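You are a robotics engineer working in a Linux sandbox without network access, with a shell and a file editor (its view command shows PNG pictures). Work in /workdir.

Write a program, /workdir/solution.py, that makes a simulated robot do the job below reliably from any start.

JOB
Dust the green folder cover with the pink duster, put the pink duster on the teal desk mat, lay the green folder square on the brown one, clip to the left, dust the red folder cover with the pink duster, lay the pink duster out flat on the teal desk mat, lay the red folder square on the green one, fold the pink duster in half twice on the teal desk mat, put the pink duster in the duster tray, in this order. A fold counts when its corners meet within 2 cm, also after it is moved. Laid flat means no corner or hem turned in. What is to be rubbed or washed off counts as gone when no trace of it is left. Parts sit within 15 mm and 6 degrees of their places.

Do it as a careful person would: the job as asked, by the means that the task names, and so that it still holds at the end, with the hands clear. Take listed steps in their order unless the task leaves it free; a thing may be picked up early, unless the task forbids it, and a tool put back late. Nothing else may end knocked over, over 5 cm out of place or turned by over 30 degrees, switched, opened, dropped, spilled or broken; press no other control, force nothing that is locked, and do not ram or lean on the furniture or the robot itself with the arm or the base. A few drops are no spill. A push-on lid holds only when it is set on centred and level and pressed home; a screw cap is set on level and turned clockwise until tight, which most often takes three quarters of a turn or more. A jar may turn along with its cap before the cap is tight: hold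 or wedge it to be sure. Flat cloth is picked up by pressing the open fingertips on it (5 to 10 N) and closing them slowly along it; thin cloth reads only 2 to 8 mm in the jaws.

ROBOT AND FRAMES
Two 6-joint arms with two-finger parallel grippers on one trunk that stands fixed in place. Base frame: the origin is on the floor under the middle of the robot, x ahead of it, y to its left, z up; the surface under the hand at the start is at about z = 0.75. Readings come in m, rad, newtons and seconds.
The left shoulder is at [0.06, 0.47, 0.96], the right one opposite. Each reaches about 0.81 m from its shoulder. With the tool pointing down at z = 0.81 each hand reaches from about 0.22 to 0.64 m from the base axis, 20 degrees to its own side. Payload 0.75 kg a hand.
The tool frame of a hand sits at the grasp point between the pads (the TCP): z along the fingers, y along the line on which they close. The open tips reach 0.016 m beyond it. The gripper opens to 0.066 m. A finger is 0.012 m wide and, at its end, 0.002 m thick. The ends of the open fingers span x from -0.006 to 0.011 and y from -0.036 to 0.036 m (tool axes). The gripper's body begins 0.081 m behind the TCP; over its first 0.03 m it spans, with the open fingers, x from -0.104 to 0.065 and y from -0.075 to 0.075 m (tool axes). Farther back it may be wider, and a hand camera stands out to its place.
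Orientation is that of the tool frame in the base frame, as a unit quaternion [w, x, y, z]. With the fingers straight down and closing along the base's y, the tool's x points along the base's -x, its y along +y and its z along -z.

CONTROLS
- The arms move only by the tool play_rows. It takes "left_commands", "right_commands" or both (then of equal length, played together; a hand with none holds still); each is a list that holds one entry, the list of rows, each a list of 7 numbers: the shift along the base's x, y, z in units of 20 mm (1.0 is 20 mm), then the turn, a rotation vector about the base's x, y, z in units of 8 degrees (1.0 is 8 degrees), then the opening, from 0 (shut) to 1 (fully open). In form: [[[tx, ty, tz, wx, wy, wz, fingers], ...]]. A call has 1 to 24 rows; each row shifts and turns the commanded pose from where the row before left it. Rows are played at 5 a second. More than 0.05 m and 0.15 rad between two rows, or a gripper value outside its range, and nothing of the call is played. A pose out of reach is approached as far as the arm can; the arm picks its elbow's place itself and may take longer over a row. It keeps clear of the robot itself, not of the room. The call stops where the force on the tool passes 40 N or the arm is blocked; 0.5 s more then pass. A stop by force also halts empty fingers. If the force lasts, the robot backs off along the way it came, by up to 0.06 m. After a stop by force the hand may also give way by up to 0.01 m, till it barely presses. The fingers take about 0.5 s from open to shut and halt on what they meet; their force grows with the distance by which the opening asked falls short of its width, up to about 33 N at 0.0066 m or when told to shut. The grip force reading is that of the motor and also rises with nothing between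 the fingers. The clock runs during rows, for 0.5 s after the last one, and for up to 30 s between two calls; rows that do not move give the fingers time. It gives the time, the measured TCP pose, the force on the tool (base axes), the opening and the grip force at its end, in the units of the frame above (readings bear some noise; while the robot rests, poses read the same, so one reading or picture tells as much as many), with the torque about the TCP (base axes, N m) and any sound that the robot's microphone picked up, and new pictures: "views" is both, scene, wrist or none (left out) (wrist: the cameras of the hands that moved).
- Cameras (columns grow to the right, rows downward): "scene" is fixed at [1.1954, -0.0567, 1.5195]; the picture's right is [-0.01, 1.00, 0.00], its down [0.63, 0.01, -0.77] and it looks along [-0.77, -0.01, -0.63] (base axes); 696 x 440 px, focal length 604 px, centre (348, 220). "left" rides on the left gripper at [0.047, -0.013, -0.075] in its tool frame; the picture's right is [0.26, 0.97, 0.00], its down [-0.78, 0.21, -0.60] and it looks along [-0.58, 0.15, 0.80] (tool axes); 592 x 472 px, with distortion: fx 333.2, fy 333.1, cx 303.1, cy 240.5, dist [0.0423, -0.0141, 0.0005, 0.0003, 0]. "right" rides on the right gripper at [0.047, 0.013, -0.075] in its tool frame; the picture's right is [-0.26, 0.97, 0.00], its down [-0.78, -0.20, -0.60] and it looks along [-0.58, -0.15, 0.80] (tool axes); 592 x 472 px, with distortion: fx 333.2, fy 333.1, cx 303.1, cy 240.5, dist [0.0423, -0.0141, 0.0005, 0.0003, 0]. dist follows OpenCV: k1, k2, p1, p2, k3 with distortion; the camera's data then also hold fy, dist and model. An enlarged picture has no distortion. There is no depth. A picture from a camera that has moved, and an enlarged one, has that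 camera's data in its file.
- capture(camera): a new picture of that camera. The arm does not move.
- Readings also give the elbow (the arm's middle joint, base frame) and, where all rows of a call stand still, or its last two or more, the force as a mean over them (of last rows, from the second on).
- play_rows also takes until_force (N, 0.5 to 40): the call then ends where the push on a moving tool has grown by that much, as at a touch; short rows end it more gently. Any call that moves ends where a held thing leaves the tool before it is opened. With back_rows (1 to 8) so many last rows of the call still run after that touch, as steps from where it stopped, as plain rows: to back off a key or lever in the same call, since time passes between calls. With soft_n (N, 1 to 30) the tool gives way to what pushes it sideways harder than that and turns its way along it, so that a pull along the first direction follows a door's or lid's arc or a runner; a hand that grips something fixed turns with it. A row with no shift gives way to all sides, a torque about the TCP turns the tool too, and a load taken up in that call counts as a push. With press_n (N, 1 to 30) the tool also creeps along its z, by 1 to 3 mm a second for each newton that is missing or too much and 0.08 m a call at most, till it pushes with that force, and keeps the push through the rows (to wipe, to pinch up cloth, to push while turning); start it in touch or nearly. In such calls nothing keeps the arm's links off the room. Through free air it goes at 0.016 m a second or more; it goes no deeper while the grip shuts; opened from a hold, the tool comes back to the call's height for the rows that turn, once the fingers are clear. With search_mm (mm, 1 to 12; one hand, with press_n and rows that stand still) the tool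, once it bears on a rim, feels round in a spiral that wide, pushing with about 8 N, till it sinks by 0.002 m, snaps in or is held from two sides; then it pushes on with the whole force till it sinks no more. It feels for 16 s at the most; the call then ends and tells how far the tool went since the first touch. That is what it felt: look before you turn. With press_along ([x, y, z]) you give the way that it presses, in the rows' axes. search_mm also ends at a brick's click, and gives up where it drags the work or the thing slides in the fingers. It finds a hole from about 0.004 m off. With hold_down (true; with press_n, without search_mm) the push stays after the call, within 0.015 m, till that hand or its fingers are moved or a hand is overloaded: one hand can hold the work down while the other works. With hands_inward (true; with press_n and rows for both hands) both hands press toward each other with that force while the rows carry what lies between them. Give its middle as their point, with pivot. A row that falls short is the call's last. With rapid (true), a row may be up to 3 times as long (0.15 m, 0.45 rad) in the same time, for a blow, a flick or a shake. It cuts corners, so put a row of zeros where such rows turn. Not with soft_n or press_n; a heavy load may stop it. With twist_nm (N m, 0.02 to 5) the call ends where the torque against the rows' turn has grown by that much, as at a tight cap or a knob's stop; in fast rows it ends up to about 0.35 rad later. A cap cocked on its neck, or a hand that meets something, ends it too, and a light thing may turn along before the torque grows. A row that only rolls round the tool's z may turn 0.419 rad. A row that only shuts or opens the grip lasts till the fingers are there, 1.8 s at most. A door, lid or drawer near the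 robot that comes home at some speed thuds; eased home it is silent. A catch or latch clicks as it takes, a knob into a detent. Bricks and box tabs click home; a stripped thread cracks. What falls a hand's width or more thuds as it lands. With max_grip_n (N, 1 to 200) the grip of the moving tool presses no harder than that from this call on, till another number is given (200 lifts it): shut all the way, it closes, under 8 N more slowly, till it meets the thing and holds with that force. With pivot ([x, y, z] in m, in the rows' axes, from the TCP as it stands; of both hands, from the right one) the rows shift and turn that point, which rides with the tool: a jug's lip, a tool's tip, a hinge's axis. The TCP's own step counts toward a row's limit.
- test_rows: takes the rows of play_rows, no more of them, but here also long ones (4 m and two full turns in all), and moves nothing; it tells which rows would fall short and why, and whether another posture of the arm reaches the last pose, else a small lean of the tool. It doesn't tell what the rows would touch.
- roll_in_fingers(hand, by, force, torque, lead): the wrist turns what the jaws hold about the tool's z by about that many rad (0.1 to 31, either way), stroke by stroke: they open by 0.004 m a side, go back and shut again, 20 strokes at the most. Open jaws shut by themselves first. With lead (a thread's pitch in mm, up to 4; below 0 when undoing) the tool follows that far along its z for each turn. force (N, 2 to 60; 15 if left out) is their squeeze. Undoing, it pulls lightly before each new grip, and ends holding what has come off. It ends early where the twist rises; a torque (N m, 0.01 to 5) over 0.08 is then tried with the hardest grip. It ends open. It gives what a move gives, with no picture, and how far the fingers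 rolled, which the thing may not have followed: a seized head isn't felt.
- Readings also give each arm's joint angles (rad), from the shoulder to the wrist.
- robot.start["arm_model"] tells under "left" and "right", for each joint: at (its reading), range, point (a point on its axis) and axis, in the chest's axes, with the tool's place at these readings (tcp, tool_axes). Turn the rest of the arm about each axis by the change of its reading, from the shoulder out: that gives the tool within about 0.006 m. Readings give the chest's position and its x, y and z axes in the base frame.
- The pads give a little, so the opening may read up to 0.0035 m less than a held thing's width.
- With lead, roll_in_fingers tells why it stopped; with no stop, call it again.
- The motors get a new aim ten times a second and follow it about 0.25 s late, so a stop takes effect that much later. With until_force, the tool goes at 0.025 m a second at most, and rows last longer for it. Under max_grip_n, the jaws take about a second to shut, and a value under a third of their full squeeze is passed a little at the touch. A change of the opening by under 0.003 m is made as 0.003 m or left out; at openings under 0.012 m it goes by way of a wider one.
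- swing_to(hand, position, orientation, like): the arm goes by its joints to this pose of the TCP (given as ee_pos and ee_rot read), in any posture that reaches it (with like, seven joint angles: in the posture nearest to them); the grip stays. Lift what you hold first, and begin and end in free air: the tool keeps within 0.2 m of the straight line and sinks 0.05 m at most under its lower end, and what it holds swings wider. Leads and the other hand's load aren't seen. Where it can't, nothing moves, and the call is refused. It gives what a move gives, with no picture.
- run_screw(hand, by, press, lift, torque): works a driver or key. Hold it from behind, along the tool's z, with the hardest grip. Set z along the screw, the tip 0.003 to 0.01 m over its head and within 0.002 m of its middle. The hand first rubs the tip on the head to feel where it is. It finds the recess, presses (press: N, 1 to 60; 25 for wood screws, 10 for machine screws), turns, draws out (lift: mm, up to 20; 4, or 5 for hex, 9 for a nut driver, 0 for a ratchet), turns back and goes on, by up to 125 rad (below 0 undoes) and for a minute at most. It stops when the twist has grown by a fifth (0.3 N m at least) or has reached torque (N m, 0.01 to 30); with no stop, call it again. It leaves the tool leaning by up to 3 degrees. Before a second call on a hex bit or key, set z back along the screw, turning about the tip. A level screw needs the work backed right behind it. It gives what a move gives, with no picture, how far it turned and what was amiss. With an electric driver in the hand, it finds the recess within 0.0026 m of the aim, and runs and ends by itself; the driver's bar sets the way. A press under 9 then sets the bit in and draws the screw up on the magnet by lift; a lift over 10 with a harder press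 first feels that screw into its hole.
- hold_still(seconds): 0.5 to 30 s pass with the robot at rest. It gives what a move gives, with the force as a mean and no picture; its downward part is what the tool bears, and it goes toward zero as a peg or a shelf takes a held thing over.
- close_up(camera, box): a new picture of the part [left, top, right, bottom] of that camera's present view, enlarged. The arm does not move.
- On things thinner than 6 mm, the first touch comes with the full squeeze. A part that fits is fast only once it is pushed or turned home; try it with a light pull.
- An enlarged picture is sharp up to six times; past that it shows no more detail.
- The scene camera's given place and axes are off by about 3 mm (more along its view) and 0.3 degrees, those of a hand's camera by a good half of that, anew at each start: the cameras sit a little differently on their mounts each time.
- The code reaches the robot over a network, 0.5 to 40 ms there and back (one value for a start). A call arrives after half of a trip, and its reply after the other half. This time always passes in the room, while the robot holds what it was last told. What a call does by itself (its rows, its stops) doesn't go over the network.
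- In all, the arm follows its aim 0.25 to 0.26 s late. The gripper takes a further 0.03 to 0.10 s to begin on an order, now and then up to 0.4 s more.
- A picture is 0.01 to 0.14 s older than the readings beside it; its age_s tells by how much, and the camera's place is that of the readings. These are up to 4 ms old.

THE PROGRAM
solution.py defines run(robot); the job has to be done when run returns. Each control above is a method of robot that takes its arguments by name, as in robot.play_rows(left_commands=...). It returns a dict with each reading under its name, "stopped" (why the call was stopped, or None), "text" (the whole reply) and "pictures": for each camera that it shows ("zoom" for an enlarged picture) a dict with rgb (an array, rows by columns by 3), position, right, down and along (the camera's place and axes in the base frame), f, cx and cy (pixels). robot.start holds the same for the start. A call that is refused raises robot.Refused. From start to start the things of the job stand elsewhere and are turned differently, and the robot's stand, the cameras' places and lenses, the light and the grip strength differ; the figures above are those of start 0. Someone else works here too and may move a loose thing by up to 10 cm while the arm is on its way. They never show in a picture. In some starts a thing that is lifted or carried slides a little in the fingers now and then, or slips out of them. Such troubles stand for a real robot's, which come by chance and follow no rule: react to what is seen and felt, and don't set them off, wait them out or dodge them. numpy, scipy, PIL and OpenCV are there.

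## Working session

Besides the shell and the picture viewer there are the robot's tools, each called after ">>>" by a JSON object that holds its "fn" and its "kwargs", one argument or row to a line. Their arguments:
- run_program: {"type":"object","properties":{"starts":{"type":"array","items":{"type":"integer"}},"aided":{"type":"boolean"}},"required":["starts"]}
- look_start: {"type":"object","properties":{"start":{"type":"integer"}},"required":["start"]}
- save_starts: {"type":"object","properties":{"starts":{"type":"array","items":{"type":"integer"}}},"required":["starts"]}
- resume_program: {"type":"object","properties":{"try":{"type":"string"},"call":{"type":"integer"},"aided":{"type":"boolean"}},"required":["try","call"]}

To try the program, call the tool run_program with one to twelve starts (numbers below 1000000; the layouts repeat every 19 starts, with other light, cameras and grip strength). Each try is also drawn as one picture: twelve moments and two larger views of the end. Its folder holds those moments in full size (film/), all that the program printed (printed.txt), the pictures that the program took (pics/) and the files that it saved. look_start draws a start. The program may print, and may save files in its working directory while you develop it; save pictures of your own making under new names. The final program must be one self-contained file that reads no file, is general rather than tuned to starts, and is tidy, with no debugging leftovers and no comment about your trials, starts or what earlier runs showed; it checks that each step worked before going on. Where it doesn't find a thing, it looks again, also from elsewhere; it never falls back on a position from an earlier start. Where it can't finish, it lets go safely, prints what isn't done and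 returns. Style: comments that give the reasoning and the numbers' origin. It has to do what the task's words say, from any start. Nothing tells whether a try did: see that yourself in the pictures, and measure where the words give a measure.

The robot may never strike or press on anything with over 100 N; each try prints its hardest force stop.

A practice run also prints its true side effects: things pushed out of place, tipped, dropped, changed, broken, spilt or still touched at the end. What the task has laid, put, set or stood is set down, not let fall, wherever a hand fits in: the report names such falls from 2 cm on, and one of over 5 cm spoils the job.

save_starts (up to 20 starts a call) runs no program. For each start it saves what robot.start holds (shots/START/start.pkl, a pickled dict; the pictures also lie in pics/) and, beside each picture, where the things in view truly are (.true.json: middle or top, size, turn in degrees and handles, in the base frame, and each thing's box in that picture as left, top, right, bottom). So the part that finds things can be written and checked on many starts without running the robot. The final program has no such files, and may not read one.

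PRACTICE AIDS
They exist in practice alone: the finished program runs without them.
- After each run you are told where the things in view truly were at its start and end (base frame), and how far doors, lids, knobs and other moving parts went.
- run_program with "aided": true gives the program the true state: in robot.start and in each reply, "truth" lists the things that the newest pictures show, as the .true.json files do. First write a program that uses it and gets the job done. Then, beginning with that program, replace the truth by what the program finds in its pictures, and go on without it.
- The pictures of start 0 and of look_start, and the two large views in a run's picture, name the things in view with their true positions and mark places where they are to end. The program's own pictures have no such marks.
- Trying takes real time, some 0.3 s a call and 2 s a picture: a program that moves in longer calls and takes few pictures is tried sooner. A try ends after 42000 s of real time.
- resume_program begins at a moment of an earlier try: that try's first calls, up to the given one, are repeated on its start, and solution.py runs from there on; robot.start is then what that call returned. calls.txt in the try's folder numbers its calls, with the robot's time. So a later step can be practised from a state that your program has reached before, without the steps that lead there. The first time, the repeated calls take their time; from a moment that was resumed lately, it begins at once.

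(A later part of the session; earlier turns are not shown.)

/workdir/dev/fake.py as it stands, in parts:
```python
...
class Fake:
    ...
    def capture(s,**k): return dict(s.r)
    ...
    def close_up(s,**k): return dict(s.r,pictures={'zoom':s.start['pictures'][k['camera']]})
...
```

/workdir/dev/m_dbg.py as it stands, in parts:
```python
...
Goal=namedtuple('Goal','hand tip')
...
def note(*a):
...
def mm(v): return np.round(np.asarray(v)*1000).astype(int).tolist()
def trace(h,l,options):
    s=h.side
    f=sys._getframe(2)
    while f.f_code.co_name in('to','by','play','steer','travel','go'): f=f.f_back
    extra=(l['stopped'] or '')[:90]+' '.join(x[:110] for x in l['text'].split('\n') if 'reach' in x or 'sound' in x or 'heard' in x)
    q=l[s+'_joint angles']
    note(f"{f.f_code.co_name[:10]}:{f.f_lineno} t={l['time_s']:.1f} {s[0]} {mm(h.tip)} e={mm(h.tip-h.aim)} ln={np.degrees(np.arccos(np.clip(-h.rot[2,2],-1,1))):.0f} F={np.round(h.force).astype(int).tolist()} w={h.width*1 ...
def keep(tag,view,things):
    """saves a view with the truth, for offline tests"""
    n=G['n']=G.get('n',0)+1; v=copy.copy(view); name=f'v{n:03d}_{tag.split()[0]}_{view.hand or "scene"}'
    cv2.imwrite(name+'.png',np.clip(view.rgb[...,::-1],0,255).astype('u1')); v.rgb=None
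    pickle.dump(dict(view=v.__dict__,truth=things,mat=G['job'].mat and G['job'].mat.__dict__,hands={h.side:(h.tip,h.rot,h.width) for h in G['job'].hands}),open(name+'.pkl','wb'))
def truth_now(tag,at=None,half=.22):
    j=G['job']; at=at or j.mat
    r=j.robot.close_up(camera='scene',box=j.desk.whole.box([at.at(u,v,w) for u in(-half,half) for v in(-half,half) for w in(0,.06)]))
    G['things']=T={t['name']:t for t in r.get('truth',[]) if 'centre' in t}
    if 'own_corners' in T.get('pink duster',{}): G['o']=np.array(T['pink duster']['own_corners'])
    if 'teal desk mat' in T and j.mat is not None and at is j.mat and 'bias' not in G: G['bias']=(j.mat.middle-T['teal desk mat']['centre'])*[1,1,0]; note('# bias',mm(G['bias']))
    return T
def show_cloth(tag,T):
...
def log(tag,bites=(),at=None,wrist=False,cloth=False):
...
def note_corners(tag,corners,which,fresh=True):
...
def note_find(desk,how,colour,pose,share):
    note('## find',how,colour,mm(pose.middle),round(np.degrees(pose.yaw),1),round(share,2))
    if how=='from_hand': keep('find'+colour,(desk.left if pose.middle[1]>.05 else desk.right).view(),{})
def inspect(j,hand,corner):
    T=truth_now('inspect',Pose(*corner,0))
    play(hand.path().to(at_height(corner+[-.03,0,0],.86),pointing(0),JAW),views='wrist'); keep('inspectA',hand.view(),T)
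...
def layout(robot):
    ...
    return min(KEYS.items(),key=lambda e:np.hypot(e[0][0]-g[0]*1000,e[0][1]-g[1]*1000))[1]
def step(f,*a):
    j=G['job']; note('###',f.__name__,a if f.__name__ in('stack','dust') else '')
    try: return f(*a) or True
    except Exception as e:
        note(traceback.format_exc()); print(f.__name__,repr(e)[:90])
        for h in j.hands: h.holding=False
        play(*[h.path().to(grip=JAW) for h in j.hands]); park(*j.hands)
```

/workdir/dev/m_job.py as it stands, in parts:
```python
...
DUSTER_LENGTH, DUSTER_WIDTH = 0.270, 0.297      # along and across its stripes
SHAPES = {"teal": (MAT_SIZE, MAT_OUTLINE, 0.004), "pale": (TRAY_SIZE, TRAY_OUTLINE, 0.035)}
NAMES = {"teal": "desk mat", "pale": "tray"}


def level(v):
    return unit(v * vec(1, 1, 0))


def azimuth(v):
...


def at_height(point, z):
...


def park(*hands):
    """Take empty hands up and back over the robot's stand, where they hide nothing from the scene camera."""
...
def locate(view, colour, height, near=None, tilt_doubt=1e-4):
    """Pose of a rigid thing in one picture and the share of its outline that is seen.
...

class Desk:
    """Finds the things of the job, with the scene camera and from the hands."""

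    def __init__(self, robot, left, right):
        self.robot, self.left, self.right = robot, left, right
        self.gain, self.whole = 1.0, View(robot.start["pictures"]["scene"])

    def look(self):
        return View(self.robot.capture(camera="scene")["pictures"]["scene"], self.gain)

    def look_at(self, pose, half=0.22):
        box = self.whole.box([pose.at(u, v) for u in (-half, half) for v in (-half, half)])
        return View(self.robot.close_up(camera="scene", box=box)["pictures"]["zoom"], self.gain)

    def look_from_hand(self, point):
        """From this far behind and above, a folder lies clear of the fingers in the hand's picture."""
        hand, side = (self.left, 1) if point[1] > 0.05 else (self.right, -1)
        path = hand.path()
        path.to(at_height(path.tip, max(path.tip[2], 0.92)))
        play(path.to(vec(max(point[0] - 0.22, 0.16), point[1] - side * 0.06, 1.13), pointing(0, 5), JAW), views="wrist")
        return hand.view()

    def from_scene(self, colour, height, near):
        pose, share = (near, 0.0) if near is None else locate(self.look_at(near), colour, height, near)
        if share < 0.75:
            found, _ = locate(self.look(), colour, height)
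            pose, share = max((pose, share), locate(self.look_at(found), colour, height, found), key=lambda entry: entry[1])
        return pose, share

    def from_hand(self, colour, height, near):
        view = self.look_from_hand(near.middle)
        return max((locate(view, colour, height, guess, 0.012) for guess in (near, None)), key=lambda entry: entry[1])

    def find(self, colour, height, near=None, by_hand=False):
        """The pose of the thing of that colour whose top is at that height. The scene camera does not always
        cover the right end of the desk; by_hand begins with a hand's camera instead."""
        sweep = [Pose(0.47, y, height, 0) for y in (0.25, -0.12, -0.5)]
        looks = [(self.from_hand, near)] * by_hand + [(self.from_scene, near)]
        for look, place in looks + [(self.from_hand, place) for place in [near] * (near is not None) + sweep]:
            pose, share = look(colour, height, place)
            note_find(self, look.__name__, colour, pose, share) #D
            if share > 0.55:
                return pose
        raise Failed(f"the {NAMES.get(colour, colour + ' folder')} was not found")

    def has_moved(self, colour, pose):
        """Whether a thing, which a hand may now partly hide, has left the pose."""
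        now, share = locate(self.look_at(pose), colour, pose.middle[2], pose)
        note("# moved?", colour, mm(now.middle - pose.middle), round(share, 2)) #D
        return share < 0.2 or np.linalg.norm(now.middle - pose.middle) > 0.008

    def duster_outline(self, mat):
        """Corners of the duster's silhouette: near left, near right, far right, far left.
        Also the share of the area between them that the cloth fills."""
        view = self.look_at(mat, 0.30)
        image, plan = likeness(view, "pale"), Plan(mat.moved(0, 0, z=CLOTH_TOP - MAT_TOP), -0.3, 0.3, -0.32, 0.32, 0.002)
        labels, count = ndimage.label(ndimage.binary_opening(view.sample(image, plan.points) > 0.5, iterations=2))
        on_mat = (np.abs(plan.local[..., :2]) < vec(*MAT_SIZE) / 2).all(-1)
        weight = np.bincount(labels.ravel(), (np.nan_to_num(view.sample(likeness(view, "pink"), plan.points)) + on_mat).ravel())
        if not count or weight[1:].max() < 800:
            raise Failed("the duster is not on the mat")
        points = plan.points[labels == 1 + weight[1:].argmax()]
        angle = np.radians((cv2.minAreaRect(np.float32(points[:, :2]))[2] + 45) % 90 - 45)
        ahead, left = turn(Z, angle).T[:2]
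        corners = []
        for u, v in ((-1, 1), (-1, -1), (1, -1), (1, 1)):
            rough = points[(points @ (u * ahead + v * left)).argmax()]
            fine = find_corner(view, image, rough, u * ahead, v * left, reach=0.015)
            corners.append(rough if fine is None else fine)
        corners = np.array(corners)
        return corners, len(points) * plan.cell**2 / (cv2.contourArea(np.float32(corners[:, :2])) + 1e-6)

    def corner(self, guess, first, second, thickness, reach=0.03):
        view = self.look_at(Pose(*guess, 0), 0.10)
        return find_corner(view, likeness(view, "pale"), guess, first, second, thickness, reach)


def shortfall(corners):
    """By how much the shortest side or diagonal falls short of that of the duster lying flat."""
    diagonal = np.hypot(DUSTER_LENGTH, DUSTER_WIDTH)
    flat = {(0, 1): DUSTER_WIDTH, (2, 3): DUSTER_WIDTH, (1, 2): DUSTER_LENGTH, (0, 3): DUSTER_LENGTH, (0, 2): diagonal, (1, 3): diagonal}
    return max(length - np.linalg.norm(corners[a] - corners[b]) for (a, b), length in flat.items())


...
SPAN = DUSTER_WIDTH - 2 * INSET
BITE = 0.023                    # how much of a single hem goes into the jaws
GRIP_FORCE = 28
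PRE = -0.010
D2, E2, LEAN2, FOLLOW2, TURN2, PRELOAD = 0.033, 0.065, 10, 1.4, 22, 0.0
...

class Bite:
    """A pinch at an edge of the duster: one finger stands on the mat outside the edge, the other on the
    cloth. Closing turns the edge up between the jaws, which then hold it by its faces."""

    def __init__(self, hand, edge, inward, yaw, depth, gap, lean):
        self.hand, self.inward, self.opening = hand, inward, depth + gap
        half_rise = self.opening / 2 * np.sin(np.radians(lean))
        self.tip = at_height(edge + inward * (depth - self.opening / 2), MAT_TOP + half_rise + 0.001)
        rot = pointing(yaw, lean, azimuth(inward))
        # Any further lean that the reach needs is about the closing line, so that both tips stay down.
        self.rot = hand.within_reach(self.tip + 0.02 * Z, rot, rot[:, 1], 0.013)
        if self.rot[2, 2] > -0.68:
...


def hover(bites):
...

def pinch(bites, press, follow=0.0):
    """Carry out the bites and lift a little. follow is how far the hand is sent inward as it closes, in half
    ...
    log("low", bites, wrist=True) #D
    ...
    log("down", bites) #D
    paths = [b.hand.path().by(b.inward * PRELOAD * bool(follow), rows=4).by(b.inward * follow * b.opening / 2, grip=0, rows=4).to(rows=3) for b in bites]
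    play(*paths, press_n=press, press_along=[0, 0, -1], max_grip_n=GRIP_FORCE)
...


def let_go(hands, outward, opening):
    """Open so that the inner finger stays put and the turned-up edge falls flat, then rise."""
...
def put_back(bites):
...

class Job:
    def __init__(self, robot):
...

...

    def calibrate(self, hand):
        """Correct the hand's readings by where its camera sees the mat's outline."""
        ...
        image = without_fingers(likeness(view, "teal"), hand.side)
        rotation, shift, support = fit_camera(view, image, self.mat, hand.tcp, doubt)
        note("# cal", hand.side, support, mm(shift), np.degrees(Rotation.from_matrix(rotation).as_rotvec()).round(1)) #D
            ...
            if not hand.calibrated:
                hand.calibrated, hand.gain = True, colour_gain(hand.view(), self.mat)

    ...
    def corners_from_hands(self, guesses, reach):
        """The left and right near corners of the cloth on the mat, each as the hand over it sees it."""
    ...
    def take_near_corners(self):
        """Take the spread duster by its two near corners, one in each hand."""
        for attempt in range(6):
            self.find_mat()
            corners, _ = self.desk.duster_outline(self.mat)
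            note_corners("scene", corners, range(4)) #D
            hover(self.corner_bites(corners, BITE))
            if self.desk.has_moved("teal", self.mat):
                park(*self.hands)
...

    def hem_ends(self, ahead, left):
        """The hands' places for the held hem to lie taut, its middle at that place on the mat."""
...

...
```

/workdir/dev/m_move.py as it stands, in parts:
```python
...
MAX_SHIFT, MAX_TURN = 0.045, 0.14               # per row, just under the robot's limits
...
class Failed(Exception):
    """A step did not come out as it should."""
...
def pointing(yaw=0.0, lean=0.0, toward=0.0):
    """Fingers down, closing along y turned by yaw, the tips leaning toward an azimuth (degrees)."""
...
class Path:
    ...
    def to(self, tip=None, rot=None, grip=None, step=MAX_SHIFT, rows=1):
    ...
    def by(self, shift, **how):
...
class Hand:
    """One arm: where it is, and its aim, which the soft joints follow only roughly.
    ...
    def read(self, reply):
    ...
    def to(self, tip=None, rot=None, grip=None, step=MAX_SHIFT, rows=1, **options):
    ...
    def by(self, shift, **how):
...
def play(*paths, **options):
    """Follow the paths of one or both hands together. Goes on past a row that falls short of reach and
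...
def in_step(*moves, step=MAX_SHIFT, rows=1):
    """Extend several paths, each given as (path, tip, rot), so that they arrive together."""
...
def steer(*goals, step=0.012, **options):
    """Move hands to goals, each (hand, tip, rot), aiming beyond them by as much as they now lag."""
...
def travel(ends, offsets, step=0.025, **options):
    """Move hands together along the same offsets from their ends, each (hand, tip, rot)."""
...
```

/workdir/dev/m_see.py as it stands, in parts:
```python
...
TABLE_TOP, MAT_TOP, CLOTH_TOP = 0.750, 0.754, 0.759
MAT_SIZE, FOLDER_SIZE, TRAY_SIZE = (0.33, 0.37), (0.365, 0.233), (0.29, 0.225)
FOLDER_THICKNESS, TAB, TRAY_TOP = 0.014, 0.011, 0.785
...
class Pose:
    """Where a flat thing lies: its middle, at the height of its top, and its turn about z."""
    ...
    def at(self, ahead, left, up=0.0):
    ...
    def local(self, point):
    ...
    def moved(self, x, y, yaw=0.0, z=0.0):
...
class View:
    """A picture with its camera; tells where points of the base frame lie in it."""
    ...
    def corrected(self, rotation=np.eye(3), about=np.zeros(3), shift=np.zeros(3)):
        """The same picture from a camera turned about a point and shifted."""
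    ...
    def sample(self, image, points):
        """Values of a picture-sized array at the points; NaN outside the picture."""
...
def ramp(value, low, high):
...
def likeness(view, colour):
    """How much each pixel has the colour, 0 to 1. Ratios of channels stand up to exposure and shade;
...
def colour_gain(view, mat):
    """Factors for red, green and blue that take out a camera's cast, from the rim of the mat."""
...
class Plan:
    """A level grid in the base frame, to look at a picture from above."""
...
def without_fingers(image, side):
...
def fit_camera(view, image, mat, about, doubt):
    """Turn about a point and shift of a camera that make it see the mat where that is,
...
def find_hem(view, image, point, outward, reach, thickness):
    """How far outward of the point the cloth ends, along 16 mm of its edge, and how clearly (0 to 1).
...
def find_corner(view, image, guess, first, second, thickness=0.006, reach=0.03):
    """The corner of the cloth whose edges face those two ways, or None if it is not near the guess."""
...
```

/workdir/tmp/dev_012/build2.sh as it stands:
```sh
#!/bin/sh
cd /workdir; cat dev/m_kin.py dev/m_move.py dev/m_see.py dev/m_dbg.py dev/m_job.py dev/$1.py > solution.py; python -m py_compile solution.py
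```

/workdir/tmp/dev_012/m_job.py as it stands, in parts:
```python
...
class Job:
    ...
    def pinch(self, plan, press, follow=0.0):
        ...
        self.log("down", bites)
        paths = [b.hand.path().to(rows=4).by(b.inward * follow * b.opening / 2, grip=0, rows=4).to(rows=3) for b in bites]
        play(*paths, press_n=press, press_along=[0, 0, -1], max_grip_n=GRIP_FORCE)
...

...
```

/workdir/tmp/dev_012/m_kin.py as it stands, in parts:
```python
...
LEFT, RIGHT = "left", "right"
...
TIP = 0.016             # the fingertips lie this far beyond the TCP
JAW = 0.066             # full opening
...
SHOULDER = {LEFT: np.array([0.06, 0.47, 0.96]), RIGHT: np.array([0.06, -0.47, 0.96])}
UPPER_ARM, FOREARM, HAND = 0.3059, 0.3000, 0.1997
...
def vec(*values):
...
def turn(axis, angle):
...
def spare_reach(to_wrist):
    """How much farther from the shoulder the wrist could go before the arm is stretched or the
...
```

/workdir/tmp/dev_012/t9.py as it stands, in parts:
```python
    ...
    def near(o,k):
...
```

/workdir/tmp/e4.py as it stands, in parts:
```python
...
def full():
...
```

```bash
cd /workdir; mkdir -p tmp/dev_015; cp dev/m_*.py dev/x2.py tmp/dev_015/; python - <<'E'
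import re
s=open('dev/m_job.py').read()
def rep(a,b,new,incl=False):
    """replace from marker a up to (not including) marker b"""
    global s
    i=s.index(a); j=s.index(b,i) if b else len(s); s=s[:i]+new+s[j:]

rep('class Desk:','    def duster_outline','''class Desk:
    """Finds the things of the job, with the scene camera and from the hands."""

    def __init__(self, robot, left, right):
        self.robot, self.left, self.right = robot, left, right
        self.gain, self.whole, self.mat = 1.0, View(robot.start["pictures"]["scene"]), None

    def look(self):
        return View(self.robot.capture(camera="scene")["pictures"]["scene"], self.gain)

    def look_at(self, pose, half=0.22):
        box = self.whole.box([pose.at(u, v) for u in (-half, half) for v in (-half, half)])
        return View(self.robot.close_up(camera="scene", box=box)["pictures"]["zoom"], self.gain)

    def from_scene(self, colour, height, near):
        pose, share = (near, 0.0) if near is None else locate(self.look_at(near), colour, height, near)
        if share < 0.75:
            found, _ = locate(self.look(), colour, height)
            pose, share = max((pose, share), locate(self.look_at(found), colour, height, found), key=lambda entry: entry[1])
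        return pose, share

    def from_hand(self, colour, height, near):
        """From this far behind and above, a folder lies clear of the fingers in the hand's picture. The hand's
        turn is some degrees off there, which the mat's outline in the same picture puts right."""
        hand, side = (self.left, 1) if near.middle[1] > 0.05 else (self.right, -1)
        play(hand.path().to(vec(max(near.middle[0] - 0.22, 0.16), near.middle[1] - side * 0.09, 1.13), pointing(0, 5), JAW), views="wrist")
        view, tcp = hand.view(), hand.tcp
        park(hand)
        if self.mat and colour != "teal":
            rotation, shift, support = fit_camera(view, without_fingers(likeness(view, "teal"), hand.side), self.mat, tcp, (0.004, 0.06))
            view = view.corrected(rotation, tcp, shift) if support >= 20 else view
        return max((locate(view, colour, height, guess, 0.006) for guess in (near, None)), key=lambda entry: entry[1])

    def find(self, colour, height, near=None):
        """The pose of the thing of that colour whose top is at that height. Where the scene camera does not
        show it well, a free hand looks: first where the thing is expected, then all along the desk."""
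        looks = [(self.from_scene, near, 0.6)]
        if not (self.left.holding or self.right.holding):
            places = [near] * (near is not None) + [Pose(0.47, y, height, 0) for y in (0.25, -0.12, -0.5)]
            looks += [(self.from_hand, place, 0.5) for place in places]
        for look, place, enough in looks + [(self.from_scene, near, 0.45)]:
            pose, share = look(colour, height, place)
            note_find(self, look.__name__, colour, pose, share) #D
            if share > enough:
                return pose
        raise Failed(f"the {NAMES.get(colour, colour + ' folder')} was not found")

    def find_mat(self):
        first = self.mat is None
        self.mat = self.find("teal", MAT_TOP, self.mat)
        if first:
            self.gain = colour_gain(self.look_at(self.mat), self.mat)

    def has_moved(self, colour, pose):
        """Whether a thing, which a hand may now partly hide, has left the pose."""
        now, share = locate(self.look_at(pose), colour, pose.middle[2], pose)
        note("# moved?", colour, mm(now.middle - pose.middle), round(share, 2)) #D
        return share < 0.2 or np.linalg.norm(now.middle - pose.middle) > 0.008

    def greyness(self, cover):
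        """For each patch of a cover, its weakest colour channel over its strongest. Dust adds 0.1 to 0.2."""
        view = self.look_at(cover)
        keep("cover", view, dict(cover=cover.__dict__)) #D
        spots = Plan(Pose(0, 0, 0, 0), -0.010, 0.0101, -0.010, 0.0101, 0.002).points.reshape(-1, 3)
        points = cover.middle + (np.c_[PATCHES, np.zeros(len(PATCHES))][:, None] + spots) @ cover.axes.T
        colours = np.array([np.median(view.sample(view.rgb[..., channel], points), axis=1) for channel in range(3)])
        return np.nan_to_num(colours.min(0) / colours.max(0))

''')
rep('    def duster_outline(self, mat):','        image, plan','''    def duster_outline(self):
        """Corners of the duster's silhouette: near left, near right, far right, far left.
        Also the share of the area between them that the cloth fills."""
        mat = self.mat
        view = self.look_at(mat, 0.30)
''')
rep('    def corner(self','def shortfall','''    def corner(self, guess, first, second, thickness, reach=0.03, on_mat=False):
        """With on_mat only edges against the mat count, so that a hand in the way is not taken for one."""
        view = self.look_at(Pose(*guess, 0), 0.10)
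        image = likeness(view, "pale")
        if on_mat:
            known = ndimage.binary_closing(image + likeness(view, "teal") > 0.4, iterations=2)
            image = np.where(known, image, np.nan)
        return find_corner(view, image, guess, first, second, thickness, reach)


''')
s=s.replace('''NAMES = {"teal": "desk mat", "pale": "tray"}
''','''NAMES = {"teal": "desk mat", "pale": "tray"}
# The cover, which ends 22 mm short of the spine, as 10 by 6 patches of about 35 mm.
PATCHES = np.array([(u, v) for u in np.linspace(-0.164, 0.164, 10) for v in np.linspace(-0.093, 0.0775, 6)])
''')
rep('PRE = -0.010','class Bite','''PRE = -0.014
D2, E2, LEAN2, FOLLOW2, TURN2, PRESS2 = 0.036, 0.065, 16, 1.8, 22, 7
D4, E4, LEAN4, FOLLOW4, PRESS4, DRAG_Z = 0.042, 0.065, 16, 1.4, 6, 0.83
AIM2 = 0.0, 0.0
WIPE = 0.005


''')
s=s.replace(".by(b.inward * PRELOAD * bool(follow), rows=4)",".to(rows=4)")
rep('class Job:','    def calibrate','''class Duster:
    """Everything that is done with the duster."""

    def __init__(self, desk):
        self.desk = desk
        self.left, self.right = self.hands = desk.left, desk.right
        self.held = {}          # for each hand on the hem, its orientation with the hem along y

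''')
s=s.replace("self.mat, hand.tcp, doubt","self.desk.mat, hand.tcp, doubt").replace("colour_gain(hand.view(), self.mat)","colour_gain(hand.view(), self.desk.mat)")
s=s.replace('''            self.find_mat()
            corners, _ = self.desk.duster_outline(self.mat)''','''            self.desk.find_mat()
            corners, _ = self.desk.duster_outline()''').replace('has_moved("teal", self.mat)','has_moved("teal", self.desk.mat)')
rep('    def hem_ends',None,'''    def hem_ends(self, hem):
        """The hands' places for the held hem to lie taut across that pose."""
        return [(hand, hem.at(0, side * (SPAN / 2 + 0.002), 0.003), hem.axes @ self.held[hand])
                for hand, side in zip(self.hands, (1, -1))]

    def lay_flat(self):
        """The free hem lands first; the hands come back and down on an arc that keeps the cloth taut and
        drags it by 2 cm, so that no hem stays turned under."""
        for attempt in range(4):
            if not self.left.holding:
                self.take_near_corners()
            mat = self.desk.mat
            ends, ahead, length = self.hem_ends(Pose(*mat.at(-0.145 + BITE, 0), mat.yaw)), mat.ahead, DUSTER_LENGTH - BITE
            travel(ends, [ahead * (length + 0.032) + Z * (length + 0.05)], 0.04)
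            arc = [(1.0, 1.0), (0.46, 0.69), (0.18, 0.37), (0.04, 0.145)]
            travel(ends, [ahead * (length + 0.032) + Z * (length + 0.025)] + [ahead * (out * length + 0.012) + Z * up * length for out, up in arc])
            steer(*[(hand, tip + 0.008 * Z, rot) for hand, tip, rot in ends])
            let_go(self.hands, -ahead, BITE + 0.009)
            park(*self.hands)
            corners, filled = self.desk.duster_outline()
            note_corners(f"laid short={shortfall(corners) * 1000:.0f} filled={filled:.2f}", corners, range(4)) #D
            # The least that can turn in, a corner's tip, shortens a diagonal by 19 mm.
            if shortfall(corners) < 0.014 and filled > 0.95:
                return
        raise Failed("the duster does not lie flat")

    # -- dusting

    # The fingertip keeps to this part of a cover, where the folder is supported and cannot tip.
    # The cloth under it cleans about 4 cm to each side, given some 7 cm of rubbing.
    WIPE_LOW, WIPE_HIGH = vec(-0.154, -0.081), vec(0.154, 0.077)

    def whole_cover(self):
        """Strokes over all of a cover: lanes, then round the rim, with a scrub at each corner."""
        (near, right), (far, left) = self.WIPE_LOW, self.WIPE_HIGH
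        lanes = [[(near, v), (far, v)][::(-1) ** (i + 1)] for i, v in enumerate(np.linspace(left, right, 7))]
        rim = [vec(near, right), vec(far, right), vec(far, left), vec(near, left), vec(near, right)]
        return lanes + [self.scrub(corner) for corner in rim]

    def scrub(self, spot):
        """Twice round a small square that holds the spot."""
        middle = np.clip(spot, self.WIPE_LOW + 0.02, self.WIPE_HIGH - 0.02)
        out = 0.02 * np.sign(middle)
        return [middle + out * signs for signs in [(1, 1), (-1, 1), (1, -1)] * 2 + [(1, 1)]]

    def hold_aside(self):
        """Hang the duster over the robot's stand, where it hides nothing from the scene camera."""
        travel([(hand, hand.aim, hand.aim_rot) for hand in self.hands], [0.10 * Z], 0.03)
        travel(self.hem_ends(Pose(0.38, 0, 1.12, 0)), [0 * Z, vec(-0.20, 0, 0.04)], 0.04)

    def rub_along(self, tips, step=MAX_SHIFT):
        """The left hand goes through these places. The right one keeps its corner, so that the duster
        can be spread again, and trails behind it, leaning away, with the hem a little slack."""
        paths = [hand.path() for hand in self.hands]
        for tip in tips:
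            trailing = tip + 0.212 * level(SHOULDER[RIGHT] - tip) + 0.07 * Z
            trailing[0] = max(trailing[0], 0.24)
            in_step((paths[0], tip, pointing(-90)), (paths[1], trailing, pointing(90, 35, 60)), step=step)
        play(*paths)

    def wipe(self, cover, strokes):
        """Rub with about 5 N; much more, and the folder may be dragged along. The arm gives 1 mm for each newton,
        so the hand aims that far below the height at which it is found to bear, at the near and the far end.
        The joints' friction holds it up while it goes outward and down while it comes back."""
        self.rub_along([cover.at(0.05, 0.03, -0.002)], 0.012)
        bearing = np.full(2, np.clip(cover.local(self.left.tip)[2], 0.003, 0.013))
        here = vec(0.05, 0.03)
        for stroke in strokes:
            tips = []
            for there in stroke:
                way = cover.at(*there) - cover.at(*here)
                outward = level(cover.at(*here) - SHOULDER[LEFT]) @ way / (np.linalg.norm(way) + 1e-9)
                tips += [cover.at(u, v, np.interp(u, (-0.15, 0.15), bearing) - WIPE - 0.003 * outward) for u, v in (here, there)]
                here = there
            self.rub_along(tips)
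            end = int(here[0] > 0)
            bearing[end] = np.clip((bearing[end] + cover.local(self.left.tip)[2]) / 2, 0.003, 0.013)

    def dust(self, colour, height):
        """Wipe the cover, then go back to each patch that stands out or still gave off dust, until none does."""
        cover = self.desk.find(colour, height)
        if not self.left.holding:
            self.take_near_corners()
        self.hold_aside()
        cover = self.desk.find(colour, height, cover)
        grey, rubbed = self.desk.greyness(cover), np.zeros(len(PATCHES), int)
        strokes, wary = self.whole_cover(), True
        for attempt in range(7):
            self.rub_along([cover.at(-0.10, 0.03, 0.26), cover.at(-0.10, 0.03, 0.20), cover.at(0, 0.03, 0.06), cover.at(0.03, 0.03, 0.025)], 0.04)
            skipped = wary and self.desk.has_moved(colour, cover)
            if not skipped:
                self.wipe(cover, strokes)
            self.hold_aside()
            was, cover = cover, self.desk.find(colour, height, cover)
            log("wiped", at=cover) #D
            shifted = np.linalg.norm(cover.middle - was.middle) > 0.008
            wary = shifted or not skipped
            if skipped:
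                continue
            before, grey = grey, self.desk.greyness(cover)
            # The sheen on a clean cover changes evenly across it.
            basis = np.c_[np.ones(len(PATCHES)), PATCHES]
            sheen = optimize.least_squares(lambda k: basis @ k - grey, [np.median(grey), 0, 0], loss="cauchy", f_scale=0.01).x
            stands_out, gave_off = grey - basis @ sheen > 0.022, before - grey > 0.022
            note_dust(before, grey, grey - basis @ sheen) #D
            if rubbed.min() == 0:
                # After a pass over the whole cover all of it must have changed, and most be as clean as the rest.
                if (gave_off.mean() < 0.8 or stands_out.mean() > 0.2 or shifted) and attempt < 2:
                    continue
                rubbed, left_over = rubbed + 1, stands_out
            else:
                # What stands out after two scrubs that took nothing off is a shadow or a stain.
                left_over = gave_off & (rubbed > 1) | stands_out & (rubbed < 3)
            if not left_over.any():
                return
            rubbed += left_over
            strokes = [self.scrub(spot) for spot in PATCHES[left_over] for _ in range(2)]
        raise Failed(f"dust is left on the {colour} cover")

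    # -- folding

    def first_fold(self):
        """Hang the duster from its near hem, lay its free half down going outward, and come back over it.
        Returns the near corners of the strip."""
        self.take_near_corners()
        # The right hand takes the strip's left end next. The farther left the mat lies,
        # the more that end is shifted and turned toward it.
        mat, length = self.desk.mat, DUSTER_LENGTH - BITE
        far = ramp(mat.middle[1], -0.19, -0.11)
        hem = Pose(*mat.at(-0.118 + 0.022 * far, np.clip(-0.16 - mat.middle[1], -0.03, 0.03) - 0.012 * far), mat.yaw + np.radians(18) * far)
        ends = self.hem_ends(hem)

        def go(way, step=0.025, **options):
            travel(ends, [hem.ahead * out + Z * up for out, up in way], step, **options)

        travel([(hand, hand.aim, hand.aim_rot) for hand in self.hands], [0.10 * Z], 0.035)
        go([(0.02, length + 0.07), (-0.04, length + 0.06)], 0.035)
        go([(-0.04, length + 0.025), (0, length), (0.54 * length, 0.72 * length), (0.78 * length, 0.44 * length), (0.82 * length, 0.32 * length)])
        go([(0.55 * length, 0.4 * length), (BITE + 0.04, 0.075), (BITE + 0.008, 0.045)], views="wrist")
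        guesses = [hem.at(-0.023, side * DUSTER_WIDTH / 2, CLOTH_TOP - MAT_TOP) for side in (1, -1)]
        corners = self.corners_from_hands(guesses, 0.035)
        note_corners("bottom", corners, (3, 2)) #D
        note_corners("guess", guesses, (3, 2), False) #D
        if any(corner is None for corner in corners) or abs(np.linalg.norm(corners[0] - corners[1]) - DUSTER_WIDTH) > 0.02:
            raise Failed("the duster's lower half does not lie flat")
        # The top layer comes to lie inside the second fold, which pushes its left end out by 19 mm
        # (pi times the cloth's thickness); so it is laid a little to the right.
        across = level(corners[0] - corners[1])
        middle = (corners[0] + corners[1]) / 2 + np.cross(across, Z) * (BITE - 0.011) + across * PRE
        goals = [(hand, at_height(middle + side * across * SPAN / 2, MAT_TOP + 0.013), rot) for (hand, _, rot), side in zip(ends, (1, -1))]
        steer(*[(hand, tip + 0.012 * Z, rot) for hand, tip, rot in goals])
        steer(*goals, step=0.008)
        log("placed", [Goal(*g[:2]) for g in goals]) #D
        let_go(self.hands, -hem.ahead, BITE + 0.009)
        log("fold1", wrist=self.hands) #D
        park(*self.hands)
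        return corners

    def second_fold(self, corners):
        """Take the strip's left end, both layers, and lay it on the right end.
        Returns the place of the four corners and the direction from them to the new fold."""
        hand = self.right
        for attempt in range(4):
            across = level(corners[0] - corners[1])
            ahead = np.cross(across, Z)
            seen = [self.desk.corner(at_height(corner, z), -ahead, side * across, z - MAT_TOP)
                    for corner, side, z in zip(corners, (1, -1), (0.762, 0.766))]
            note_corners("strip top", seen, (0, 1)) #D
            note_corners("strip bottom", seen, (3, 2), False) #D
            if any(corner is None for corner in seen):
                raise Failed("the folded duster is not where it was laid")
            corners = seen
            bite = Bite(hand, corners[0] + ahead * E2, -across, azimuth(ahead), D2, 0.006, LEAN2)
            hover([bite])
            pinch([bite], PRESS2, FOLLOW2)
            # Two layers read 4 to 6.5 mm in the jaws, the top one alone 3.4 mm at most, and a doubled edge 9 mm.
            if 0.0036 < hand.width < 0.0075 + 0.006 * (attempt > 1):
                break
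            put_back([bite])
        else:
            raise Failed("the folded duster's end could not be picked up")
        hand.holding = True
        # The strip is dragged left, which straightens it and brings the fold within easy reach of the left hand.
        drag = max(min(-0.175, self.desk.mat.middle[1]) - corners[1][1], 0.03)
        halfway, rot = (turn(ahead, np.radians(LEAN2 + lean)) @ bite.rot for lean in (10, TURN2))
        lifted = bite.tip + across * (drag - 0.043) + 0.13 * Z
        play(hand.path().to(lifted, halfway, step=0.025))
        expected = corners[1] + across * drag + ahead * ((hand.tip - lifted) @ ahead) / 2
        corner = self.desk.corner(expected, -ahead, -across, 0.011, 0.025, on_mat=True)
        note_corners("dragged top", [corner, expected], (1, 1)) #D
        note_corners("dragged bottom", [corner, expected], (2, 2), False) #D
        # Dragged lengthwise, the strip keeps to its line; where the hand hides the corner, that will do.
        if corner is None or abs((corner - expected) @ ahead) > 0.012:
            corner = expected
        end = at_height(corner + ahead * (E2 + AIM2[0]) + across * (D2 - 0.010 + AIM2[1]), MAT_TOP + 0.024)
        travel([(hand, end, rot)], [across * 0.11 + 0.11 * Z, across * 0.045 + 0.076 * Z, across * 0.022 + 0.036 * Z])
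        log("over", wrist=True) #D
        steer((hand, end + 0.012 * Z, rot))
        steer((hand, end, rot), step=0.008)
        log("placed", [Goal(hand, end)], wrist=True) #D
        let_go([hand], -across, D2 + 0.012)
        inspect(self, hand, corner, across) #D
        park(hand)
        log("fold2") #D
        return corner, across

    def fold_twice(self):
        self.packet = self.second_fold(self.first_fold())

    def into_tray(self, near):
        """Take the packet by its fold and draw it over the tray's wall. It stays nearly flat all the way;
        hung up, its layers would fan out."""
        corner, across = self.packet
        hand, ahead = self.left, np.cross(across, Z)
        tray = self.desk.find("pale", TRAY_TOP, near)
        fold = at_height(corner + ahead * E4 + across * 0.150, 0.768)
        for attempt in range(4):
            hover([Bite(hand, fold, -across, azimuth(ahead), D4, 0.008, LEAN4)])
            view = hand.view()
            offset, clarity = find_hem(view, likeness(view, "pale"), fold, across, 0.03, 0.0)
            note("# spine", round(offset * 1000), round(clarity, 2)) #D
            if clarity < 0.35:
                raise Failed("the folded duster is not where it was laid")
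            fold = fold + offset * across
            bite = Bite(hand, fold, -across, azimuth(ahead), D4, 0.008, LEAN4)
            pinch([bite], PRESS4, FOLLOW4)
            if hand.width > 0.006:
                break
            put_back([bite])
        else:
            raise Failed("the folded duster could not be picked up")
        hand.holding = True
        # The packet goes as straight as the tray's length allows.
        station = np.clip(tray.local(fold)[0], -0.04, 0.04)
        rot = turn(Z, tray.yaw - np.radians(azimuth(ahead))) @ bite.rot
        path = hand.path().to(at_height(hand.tip + 0.02 * across, DRAG_Z + 0.01), step=0.02)
        play(path.to(at_height(tray.at(station, -0.12), DRAG_Z), rot, step=0.025))
        log("wall", at=tray, cloth=True) #D
        play(hand.path().to(at_height(tray.at(station, -0.02), DRAG_Z - 0.005), step=0.015).to(at_height(tray.at(station, 0.035), 0.80), step=0.012))
        steer((hand, at_height(tray.at(station, 0.052), TABLE_TOP + 0.026), rot), step=0.008)
        log("in", at=tray, cloth=True) #D
        let_go([hand], tray.left, 0.030)
        park(hand)
        log("end", at=tray, cloth=True) #D


# ----------------------------------------------------------------------------- the folders

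SLOPE, CARRY_SLOPE, SKEW, FOLDER_BITE = np.radians(35), np.radians(20), np.radians(8), 0.033
OVERHANG = 0.052        # a folder is set down this far to the right, which leaves the lower finger 2 cm of room


def tab_grip(folder, share, station=-0.017):
    """Tip, orientation and snug opening of the right hand on a folder's tab. At share 0 the folder lies flat
    and the hand slopes, so that its body clears the desk. Toward share 1 the folder is raised about its
    spine and the hand flattens until the jaws lie along it. The hand is skewed a little for reach."""
    raised, slope = share * CARRY_SLOPE, SLOPE + share * (CARRY_SLOPE - SLOPE)
    spine = folder.at(station, FOLDER_SIZE[1] / 2, -FOLDER_THICKNESS)
    edge = spine + turn(folder.ahead, -raised) @ (Z * FOLDER_THICKNESS / 2 - folder.left * (FOLDER_SIZE[1] + TAB))
    wedge, sloped = FOLDER_BITE * np.tan(slope - raised), turn(folder.ahead, -slope)
    tip = edge + sloped @ (FOLDER_BITE * (folder.left + np.tan(SKEW) * folder.ahead) + Z * wedge / 2)
    return tip, sloped @ folder.axes @ turn(Z, -SKEW) @ pointing(0, 90, 90), FOLDER_THICKNESS + wedge


def to_right(folder, distance):
    return Pose(*folder.at(0, -distance), folder.yaw)


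def push(hand, point, direction, distance, rot, opening):
    """Push a folder by that point of its top edge with the fingertips. They first feel how high its top is,
    so that they keep to the upper half of its edge and off what lies beneath."""
    top = point + direction * 0.07
    play(hand.path().to(top + 0.11 * Z, rot, opening).to(top + 0.035 * Z, rot, step=0.025))
    steer((hand, top + 0.012 * Z, rot))
    steer((hand, top - 0.006 * Z, rot), step=0.008)
    point = point + Z * (np.clip(hand.tip[2] - top[2], -0.007, 0.007) - 0.006)
    start = point - direction * 0.030
    play(hand.path().to(top + 0.04 * Z, step=0.025).to(start + 0.04 * Z, step=0.025))
    steer((hand, start + 0.014 * Z, rot))
    steer((hand, start + 0.003 * Z + 0.008 * direction, rot), step=0.008)
    # The finger's side is 7 mm from its middle.
    for pushed in [-0.004, *np.linspace(0, distance, 2 + int(distance / 0.02))[1:]]:
        steer((hand, point + direction * (pushed - 0.007), rot), step=0.010)
    play(hand.path().by(-direction * 0.03 + 0.01 * Z, step=0.015).by(0.11 * Z))


class Folders:
    """Takes the folders off the tray and lays them on the stack."""

    def __init__(self, desk):
        self.desk, self.left, self.right = desk, desk.left, desk.right
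        self.stack_top = self.tray = self.taken_from = None

    def slide_out(self, colour, folder, distance, hold_tray):
        """Push the folder by its spine until a finger fits under its tab. The tray is light and may go along
        with a folder that lies right on it, so the right hand's lower fingertip stands against its wall."""
        tip, rot, snug = tab_grip(folder, 0, -0.05)
        pusher = pointing(np.degrees(folder.yaw) - 90)
        paths = [self.left.path().to(folder.at(-0.05, 0.15, 0.20), pusher, JAW)]
        up = rot[:, 1] * np.sign(rot[2, 1])
        block = folder.at(-0.05, -FOLDER_SIZE[1] / 2 - TAB - 0.005, -FOLDER_THICKNESS - 0.023) + up * JAW / 2
        if hold_tray:
            paths.append(self.right.path().to(block - 0.05 * folder.left + 0.10 * Z, rot, JAW).to(block - 0.03 * folder.left + 0.025 * Z, rot, step=0.025))
        play(*paths)
        if self.desk.has_moved(colour, folder):
            raise Failed(f"the {colour} folder was moved")
        if hold_tray:
            steer((self.right, block - 0.012 * folder.left + 0.006 * Z, rot))
            steer((self.right, block, rot), step=0.008)
        push(self.left, folder.at(0, FOLDER_SIZE[1] / 2), -folder.left, distance, pusher, JAW)
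        log("slid", at=folder) #D
        if hold_tray:
            play(self.right.path().by(-0.07 * folder.left + 0.02 * Z, step=0.015))
        park(self.left, self.right)

    def pick(self, colour, folder):
        hand = self.right
        tip, rot, snug = tab_grip(folder, 0)
        back = -rot[:, 2]
        play(hand.path().to(tip + 0.10 * back + 0.07 * Z, rot, snug + 0.022).to(tip + 0.10 * back, rot, step=0.025))
        if self.desk.has_moved(colour, folder):
            raise Failed(f"the {colour} folder was moved")
        steer((hand, tip + 0.06 * back, rot), step=0.015)
        steer((hand, tip + 0.02 * back, rot), step=0.012)
        steer((hand, tip, rot), step=0.010)
        log("tab", at=folder) #D
        path, lag = hand.path().to(grip=snug, rows=2), np.clip(hand.aim - hand.tip, -0.012, 0.012)
        for share in np.linspace(0, 1, 8)[1:]:
            tip, rot, snug = tab_grip(folder, share)
            path.to(tip + lag + 0.010 * Z, rot, snug - 0.004, step=0.015)
        self.taken_from = folder
        play(path.to(grip=0).to(rows=3), max_grip_n=200)
        log("raised", at=folder) #D
        if not 0.009 < hand.width < 0.020:
            raise Failed(f"the {colour} folder is not in the jaws")
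        hand.holding = True
        play(hand.path().by(0.055 * Z - 0.015 * folder.left, step=0.02))

    def put(self, place):
        """Set the spine down first, then lower the tab, which ends overhanging, with the lower finger free."""
        hand = self.right
        tip, rot, snug = tab_grip(place, 1)
        play(hand.path().to(at_height(tip, max(hand.aim[2], tip[2] + 0.08)), rot, step=0.03))
        log("carried", at=place) #D
        steer((hand, tip + 0.04 * Z, rot), step=0.015)
        path, lag = hand.path(), np.clip(hand.aim - hand.tip, -0.012, 0.012)
        play(path.to(tip + lag + 0.002 * Z, rot, step=0.008))
        hand.holding, self.taken_from = False, None
        path = hand.path()
        for share in np.linspace(1, 0, 8)[1:]:
            tip, rot, snug = tab_grip(place, share)
            path.to(tip + lag, rot, snug + 0.006, step=0.012)
        play(path)
        if hand.tip[2] > tip[2] + 0.016:
            # The lower finger has landed on the stack: lift it off and come down farther out.
            play(hand.path().to(hand.tip + 0.02 * Z, step=0.015).by(-0.03 * place.left, step=0.012))
            tip = tip - 0.025 * place.left
        steer((hand, tip + 0.004 * rot[:, 1] * np.sign(rot[2, 1]), rot))
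        log("lowered", at=place) #D
        play(hand.path().to(grip=snug + 0.020, rows=2).by(-0.05 * place.left, step=0.012).by(0.10 * Z - 0.01 * place.left))
        park(hand)

    def square(self, colour, place):
        """Push the folder by its edges until it lies on its place."""
        folder = self.desk.find(colour, place.middle[2], to_right(place, OVERHANG))
        extra = {}      # for each way of pushing, by how much it has fallen short
        for attempt in range(9):
            log("square", at=place) #D
            ahead, left, _ = folder.local(place.middle)
            twist = place.yaw - folder.yaw
            if np.hypot(ahead, left) > 0.13:
                raise Failed(f"the {colour} folder is not on the stack")
            # Well inside the 15 mm and 6 degrees allowed, which leaves room for the camera's error.
            slack = 1.0 if attempt < 4 else 1.6
            if np.hypot(ahead, left) < 0.006 * slack and abs(twist) < np.radians(2.4) * slack:
                return folder
            if abs(ahead) > abs(left) + 0.12 * abs(twist):
                way, direction = ("ahead", np.sign(ahead)), np.sign(ahead) * folder.ahead
                point, distance = folder.middle - direction * FOLDER_SIZE[0] / 2, abs(ahead)
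                rot, opening = pointing(np.degrees(folder.yaw)), JAW
            else:
                # A push off the middle turns the folder; 0.027 m2 is its gyration about the pushed edge.
                # The step at the tab's end is avoided.
                station = np.clip(0.027 * twist / (left or 1e-6), -0.14, 0.14)
                station = max(station, 0.016) if station > -0.004 else min(station, -0.024)
                distance = left + station * twist
                way, direction = ("left", np.sign(distance)), np.sign(distance) * folder.left
                tab = TAB if station < 0 < distance else 0.0
                point, distance = folder.at(station, 0) - direction * (FOLDER_SIZE[1] / 2 + tab), abs(distance)
                rot, opening = pointing(np.degrees(folder.yaw) + 90), 0.0
            push(self.right, point, direction, max(distance + extra.get(way, 0), 0.001), rot, opening)
            park(self.right)
            pushed, folder = folder.local(point), self.desk.find(colour, place.middle[2], folder.moved(*(direction * distance)[:2]))
            extra[way] = extra.get(way, 0) + np.clip(distance - (folder.at(*pushed) - point) @ direction, -0.005, 0.005)
        raise Failed(f"the {colour} folder does not lie square")

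    def stack(self, colour, height, onto, onto_height):
        """Lay the folder on the top of the stack. Called again, it goes on from where the folder then is."""
        if self.stack_top is None:
            self.stack_top = self.desk.find(onto, onto_height, self.desk.mat.moved(0, -0.335))
        folder = self.desk.find(colour, height)
        if np.linalg.norm((folder.middle - self.stack_top.middle)[:2]) > 0.15:
            if self.tray is None:
                self.tray = to_right(folder, -0.012)
            # At first the green folder overhangs the red one by 28 mm and the red one lies flush with the tray.
            # Far folders are slid farther, until the right hand reaches the tab.
            for distance in np.arange(0.038 if colour == "red" else 0.027, 0.064, 0.004):
                tip, rot, _ = tab_grip(to_right(folder, distance), 0)
                if spare_reach(tip - (TIP + HAND) * rot[:, 2] - SHOULDER[RIGHT]) > 0.004:
                    break
            self.slide_out(colour, folder, distance, colour == "red")
            self.stack_top = self.desk.find(onto, onto_height, self.stack_top)
            self.pick(colour, self.desk.find(colour, height, to_right(folder, distance)))
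            self.put(to_right(self.stack_top.moved(0, 0, z=FOLDER_THICKNESS), OVERHANG))
            log_under(self, onto) #D
        self.stack_top = self.square(colour, self.stack_top.moved(0, 0, z=FOLDER_THICKNESS))
''')
open('dev/m_job.py','w').write(s)

d=open('dev/m_dbg.py').read()
d=d.replace("mat=G['job'].mat and G['job'].mat.__dict__","mat=G['job'].desk.mat and G['job'].desk.mat.__dict__").replace("j.mat","j.desk.mat").replace("j.robot.close_up","j.desk.robot.close_up")
d=d.replace("    if how=='from_hand': keep('find'+colour,(desk.left if pose.middle[1]>.05 else desk.right).view(),{})\n","")
d=d.replace("('to','by','play','steer','travel','go')","('to','by','play','steer','travel','go','rub_along')")
i=d.index('def inspect'); j=d.index('KEYS=')
d=d[:i]+'''def inspect(j,hand,corner,across):
    T=truth_now('inspect',Pose(*corner,0)); show_cloth('released',T); ahead=np.cross(across,Z)
    play(hand.path().to(at_height(corner-.03*ahead+.02*across,.87),pointing(azimuth(ahead)),JAW),views='wrist'); keep('inspectA',hand.view(),T)
    if PAT:
        rot=pointing(azimuth(ahead)+90); p=at_height(corner+ahead*.058-across*.007,MAT_TOP+.003)
        play(hand.path().to(p-.04*across+.10*Z,rot,.06).to(p-.04*across+.035*Z,rot,step=.025))
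        steer((hand,p-.04*across+.012*Z,rot)); steer((hand,p-.032*across,rot)); steer((hand,p-.012*across,rot),step=.008); steer((hand,p+.006*across,rot),step=.008)
        log('patted',[Goal(hand,p)],wrist=[hand]); play(hand.path().by(-.03*across,step=.015).by(.1*Z))
PAT=False
def note_dust(before,after,res):
    for name,a in(('drop',before-after),('res',res)):
        note('# dust',name,'med',round(np.median(a),3),'min',round(a.min(),3),'max',round(a.max(),3),'grey',round(np.median(after),3))
    note('#    out',[(i//6,i%6,int(res[i]*1000),int((before-after)[i]*1000)) for i in np.flatnonzero(res>.015).tolist()][:14])
def log_under(f,onto):
    p,share=locate(f.desk.look_at(f.stack_top),onto,f.stack_top.middle[2],f.stack_top); note('# under',mm(p.middle-f.stack_top.middle),round(np.degrees(p.yaw-f.stack_top.yaw),1),round(share,2))
'''+d[j:]
i=d.index('def step')
d=d[:i]+'''def step(f,*a):
    j=G['job']; note('###',f.__name__,a if f.__name__ in('stack','dust') else '')
    try: return f(*a) or True
    except Exception as e:
        note(traceback.format_exc()); print(f.__name__,repr(e)[:90])
        for h in j.hands:
            h.holding=False
            try: play(h.path().to(grip=JAW,rows=3).by(-.08*level(h.rot[:,2])*(h.rot[2,2]>-.65)))
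            except Failed: pass
        park(*j.hands)
'''
open('dev/m_dbg.py','w').write(d)
E
cat > dev/x3.py <<'E'


def run(robot):
    desk=Desk(robot,Hand(robot,LEFT),Hand(robot,RIGHT)); j=G['job']=Duster(desk); f=Folders(desk); k=layout(robot)
    globals().update({0:{},1:dict(LEAN2=20,PAT=True),2:dict(D2=.032,LEAN2=18),3:dict(FOLLOW2=1.3,PAT=True),4:dict(LEAN2=20,D2=.032,WIPE=.003),5:dict(FOLLOW2=2.2,PAT=True),
      6:dict(LEAN2=13,PRESS2=11,PAT=True),9:dict(LEAN2=20,FOLLOW2=1.3),10:dict(PAT=True),11:dict(D2=.040,LEAN2=14,WIPE=.003),13:{},15:dict(PRESS2=4,PAT=True)}.get(k,{}))
    park(*j.hands); desk.find_mat()
    step(j.dust,'green',.813); step(j.lay_flat)
    if step(f.stack,'green',.813,'brown',.778):
        step(j.dust,'red',.799); step(j.lay_flat)
        step(f.stack,'red',.799,'green',.792)
    step(j.fold_twice) and step(j.into_tray,f.tray)
E
sh dev/build2.sh x3 && cat dev/fake.py | head -50; timeout 500 python dev/fake.py 0 10 13 2>&1 | tail -30
```

```text
# dry run of solution.py against a kinematic stand-in, only to catch coding errors and reach problems
import sys,pickle,json,os,glob,numpy as np
from scipy.spatial.transform import Rotation as Ro
sys.path.insert(0,'/workdir'); os.makedirs('/tmp/fake',exist_ok=True); os.chdir('/tmp/fake')
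for f in glob.glob('*'): os.remove(f)
class Fake:
    class Refused(Exception): pass
    def __init__(s,n):
        s.start=pickle.load(open(f'/workdir/shots/{n}/start.pkl','rb')); s.start['truth']=sum([json.load(open(f'/workdir/shots/{n}/pics/000_{c}.true.json'))['things'] for c in('scene','left','right')],[])
        s.start['truth']+=[dict(name='duster tray',centre=list(np.array([t for t in s.start['truth'] if t['name']=='green folder' and 'centre' in t][0]['centre'])+[0,.012,0]),yaw=-90,tilt=0)]
        s.r=dict(s.start); s.r.update(stopped=None,text='')
    def play_rows(s,left_commands=None,right_commands=None,**o):
        for h,c in(('left',left_commands),('right',right_commands)):
            if not c: continue
            assert 1<=len(c[0])<=24
            for row in c[0]:
                row=np.array(row); assert np.isfinite(row).all() and np.linalg.norm(row[:3])<=2.5 and np.linalg.norm(row[3:6])*np.radians(8)<=.15
                s.r[h+'_ee_pos']=list(s.r[h+'_ee_pos']+row[:3]*.02); q=np.array(s.r[h+'_ee_rot'])
                s.r[h+'_ee_rot']=list((Ro.from_rotvec(row[3:6]*np.radians(8))*Ro.from_quat(q[[1,2,3,0]])).as_quat()[[3,0,1,2]]); s.r[h+'_gripper_width']=max(row[6]*.066,.010)
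                check(s,h)
        s.r['time_s']+=.5+.2*len((left_commands or right_commands)[0]); return dict(s.r)
    def capture(s,**k): return dict(s.r)
    def hold_still(s,**k): return dict(s.r)
    def close_up(s,**k): return dict(s.r,pictures={'zoom':s.start['pictures'][k['camera']]})
import solution
def check(s,h):
    q=s.r[h+'_ee_rot']; Rm=Ro.from_quat([q[1],q[2],q[3],q[0]]).as_matrix(); p=np.array(s.r[h+'_ee_pos']); j=solution.inverse(h,p,Rm)
    d=np.linalg.norm(p-solution.HAND*Rm[:,2]-solution.SHOULDER[h]); bad=[i for i in range(6) if not solution.JOINT_LOW[i]+.03<j[i]<solution.JOINT_HIGH[i]-.03]
    if d>.597 or bad or abs(j[4])<.3:
        f=sys._getframe(); names=[]
        while f: names.append(f.f_code.co_name); f=f.f_back
        k=(h[0],[n for n in names if hasattr(solution.Job,n) and n!='run'][0],'far' if d>.597 else str(bad)); s.bad.setdefault(k,(np.round(p,2).tolist(),np.round(j,1).tolist()))
for n in sys.argv[1:]:
    f=Fake(int(n)); f.bad={}; solution.run(f); print(n,'t',round(f.r['time_s'])); [print('   ',k,v) for k,v in f.bad.items()]
    reply = paths[0].hand.robot.play_rows(**commands, **wanted)
  File "/workdir/dev/fake.py", line 20, in play_rows
    check(s,h)
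    ~~~~~^^^^^
  File "/workdir/dev/fake.py", line 32, in check
    k=(h[0],[n for n in names if hasattr(solution.Job,n) and n!='run'][0],'far' if d>.597 else str(bad)); s.bad.setdefault(k,(np.round(p,2).tolist(),np.round(j,1).tolist()))
                                         ^^^^^^^^^^^^
AttributeError: module 'solution' has no attribute 'Job'

During handling of the above exception, another exception occurred:

Traceback (most recent call last):
  File "/workdir/dev/fake.py", line 34, in <module>
    f=Fake(int(n)); f.bad={}; solution.run(f); print(n,'t',round(f.r['time_s'])); [print('   ',k,v) for k,v in f.bad.items()]
                              ~~~~~~~~~~~~^^^
  File "/workdir/solution.py", line 1328, in run
    step(j.dust,'green',.813); step(j.lay_flat)
    ~~~~^^^^^^^^^^^^^^^^^^^^^
  File "/workdir/solution.py", line 623, in step
    try: play(h.path().to(grip=JAW,rows=3).by(-.08*level(h.rot[:,2])*(h.rot[2,2]>-.65)))
         ~~~~^^^^^^^^^^^^^^^^^^^^^^^^^^^^^^^^^^^^^^^^^^^^^^^^^^^^^^^^^^^^^^^^^^^^^^^^^^^
  File "/workdir/solution.py", line 211, in play
    reply = paths[0].hand.robot.play_rows(**commands, **wanted)
  File "/workdir/dev/fake.py", line 20, in play_rows
    check(s,h)
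    ~~~~~^^^^^
  File "/workdir/dev/fake.py", line 32, in check
    k=(h[0],[n for n in names if hasattr(solution.Job,n) and n!='run'][0],'far' if d>.597 else str(bad)); s.bad.setdefault(k,(np.round(p,2).tolist(),np.round(j,1).tolist()))
                                         ^^^^^^^^^^^^
AttributeError: module 'solution' has no attribute 'Job'
```

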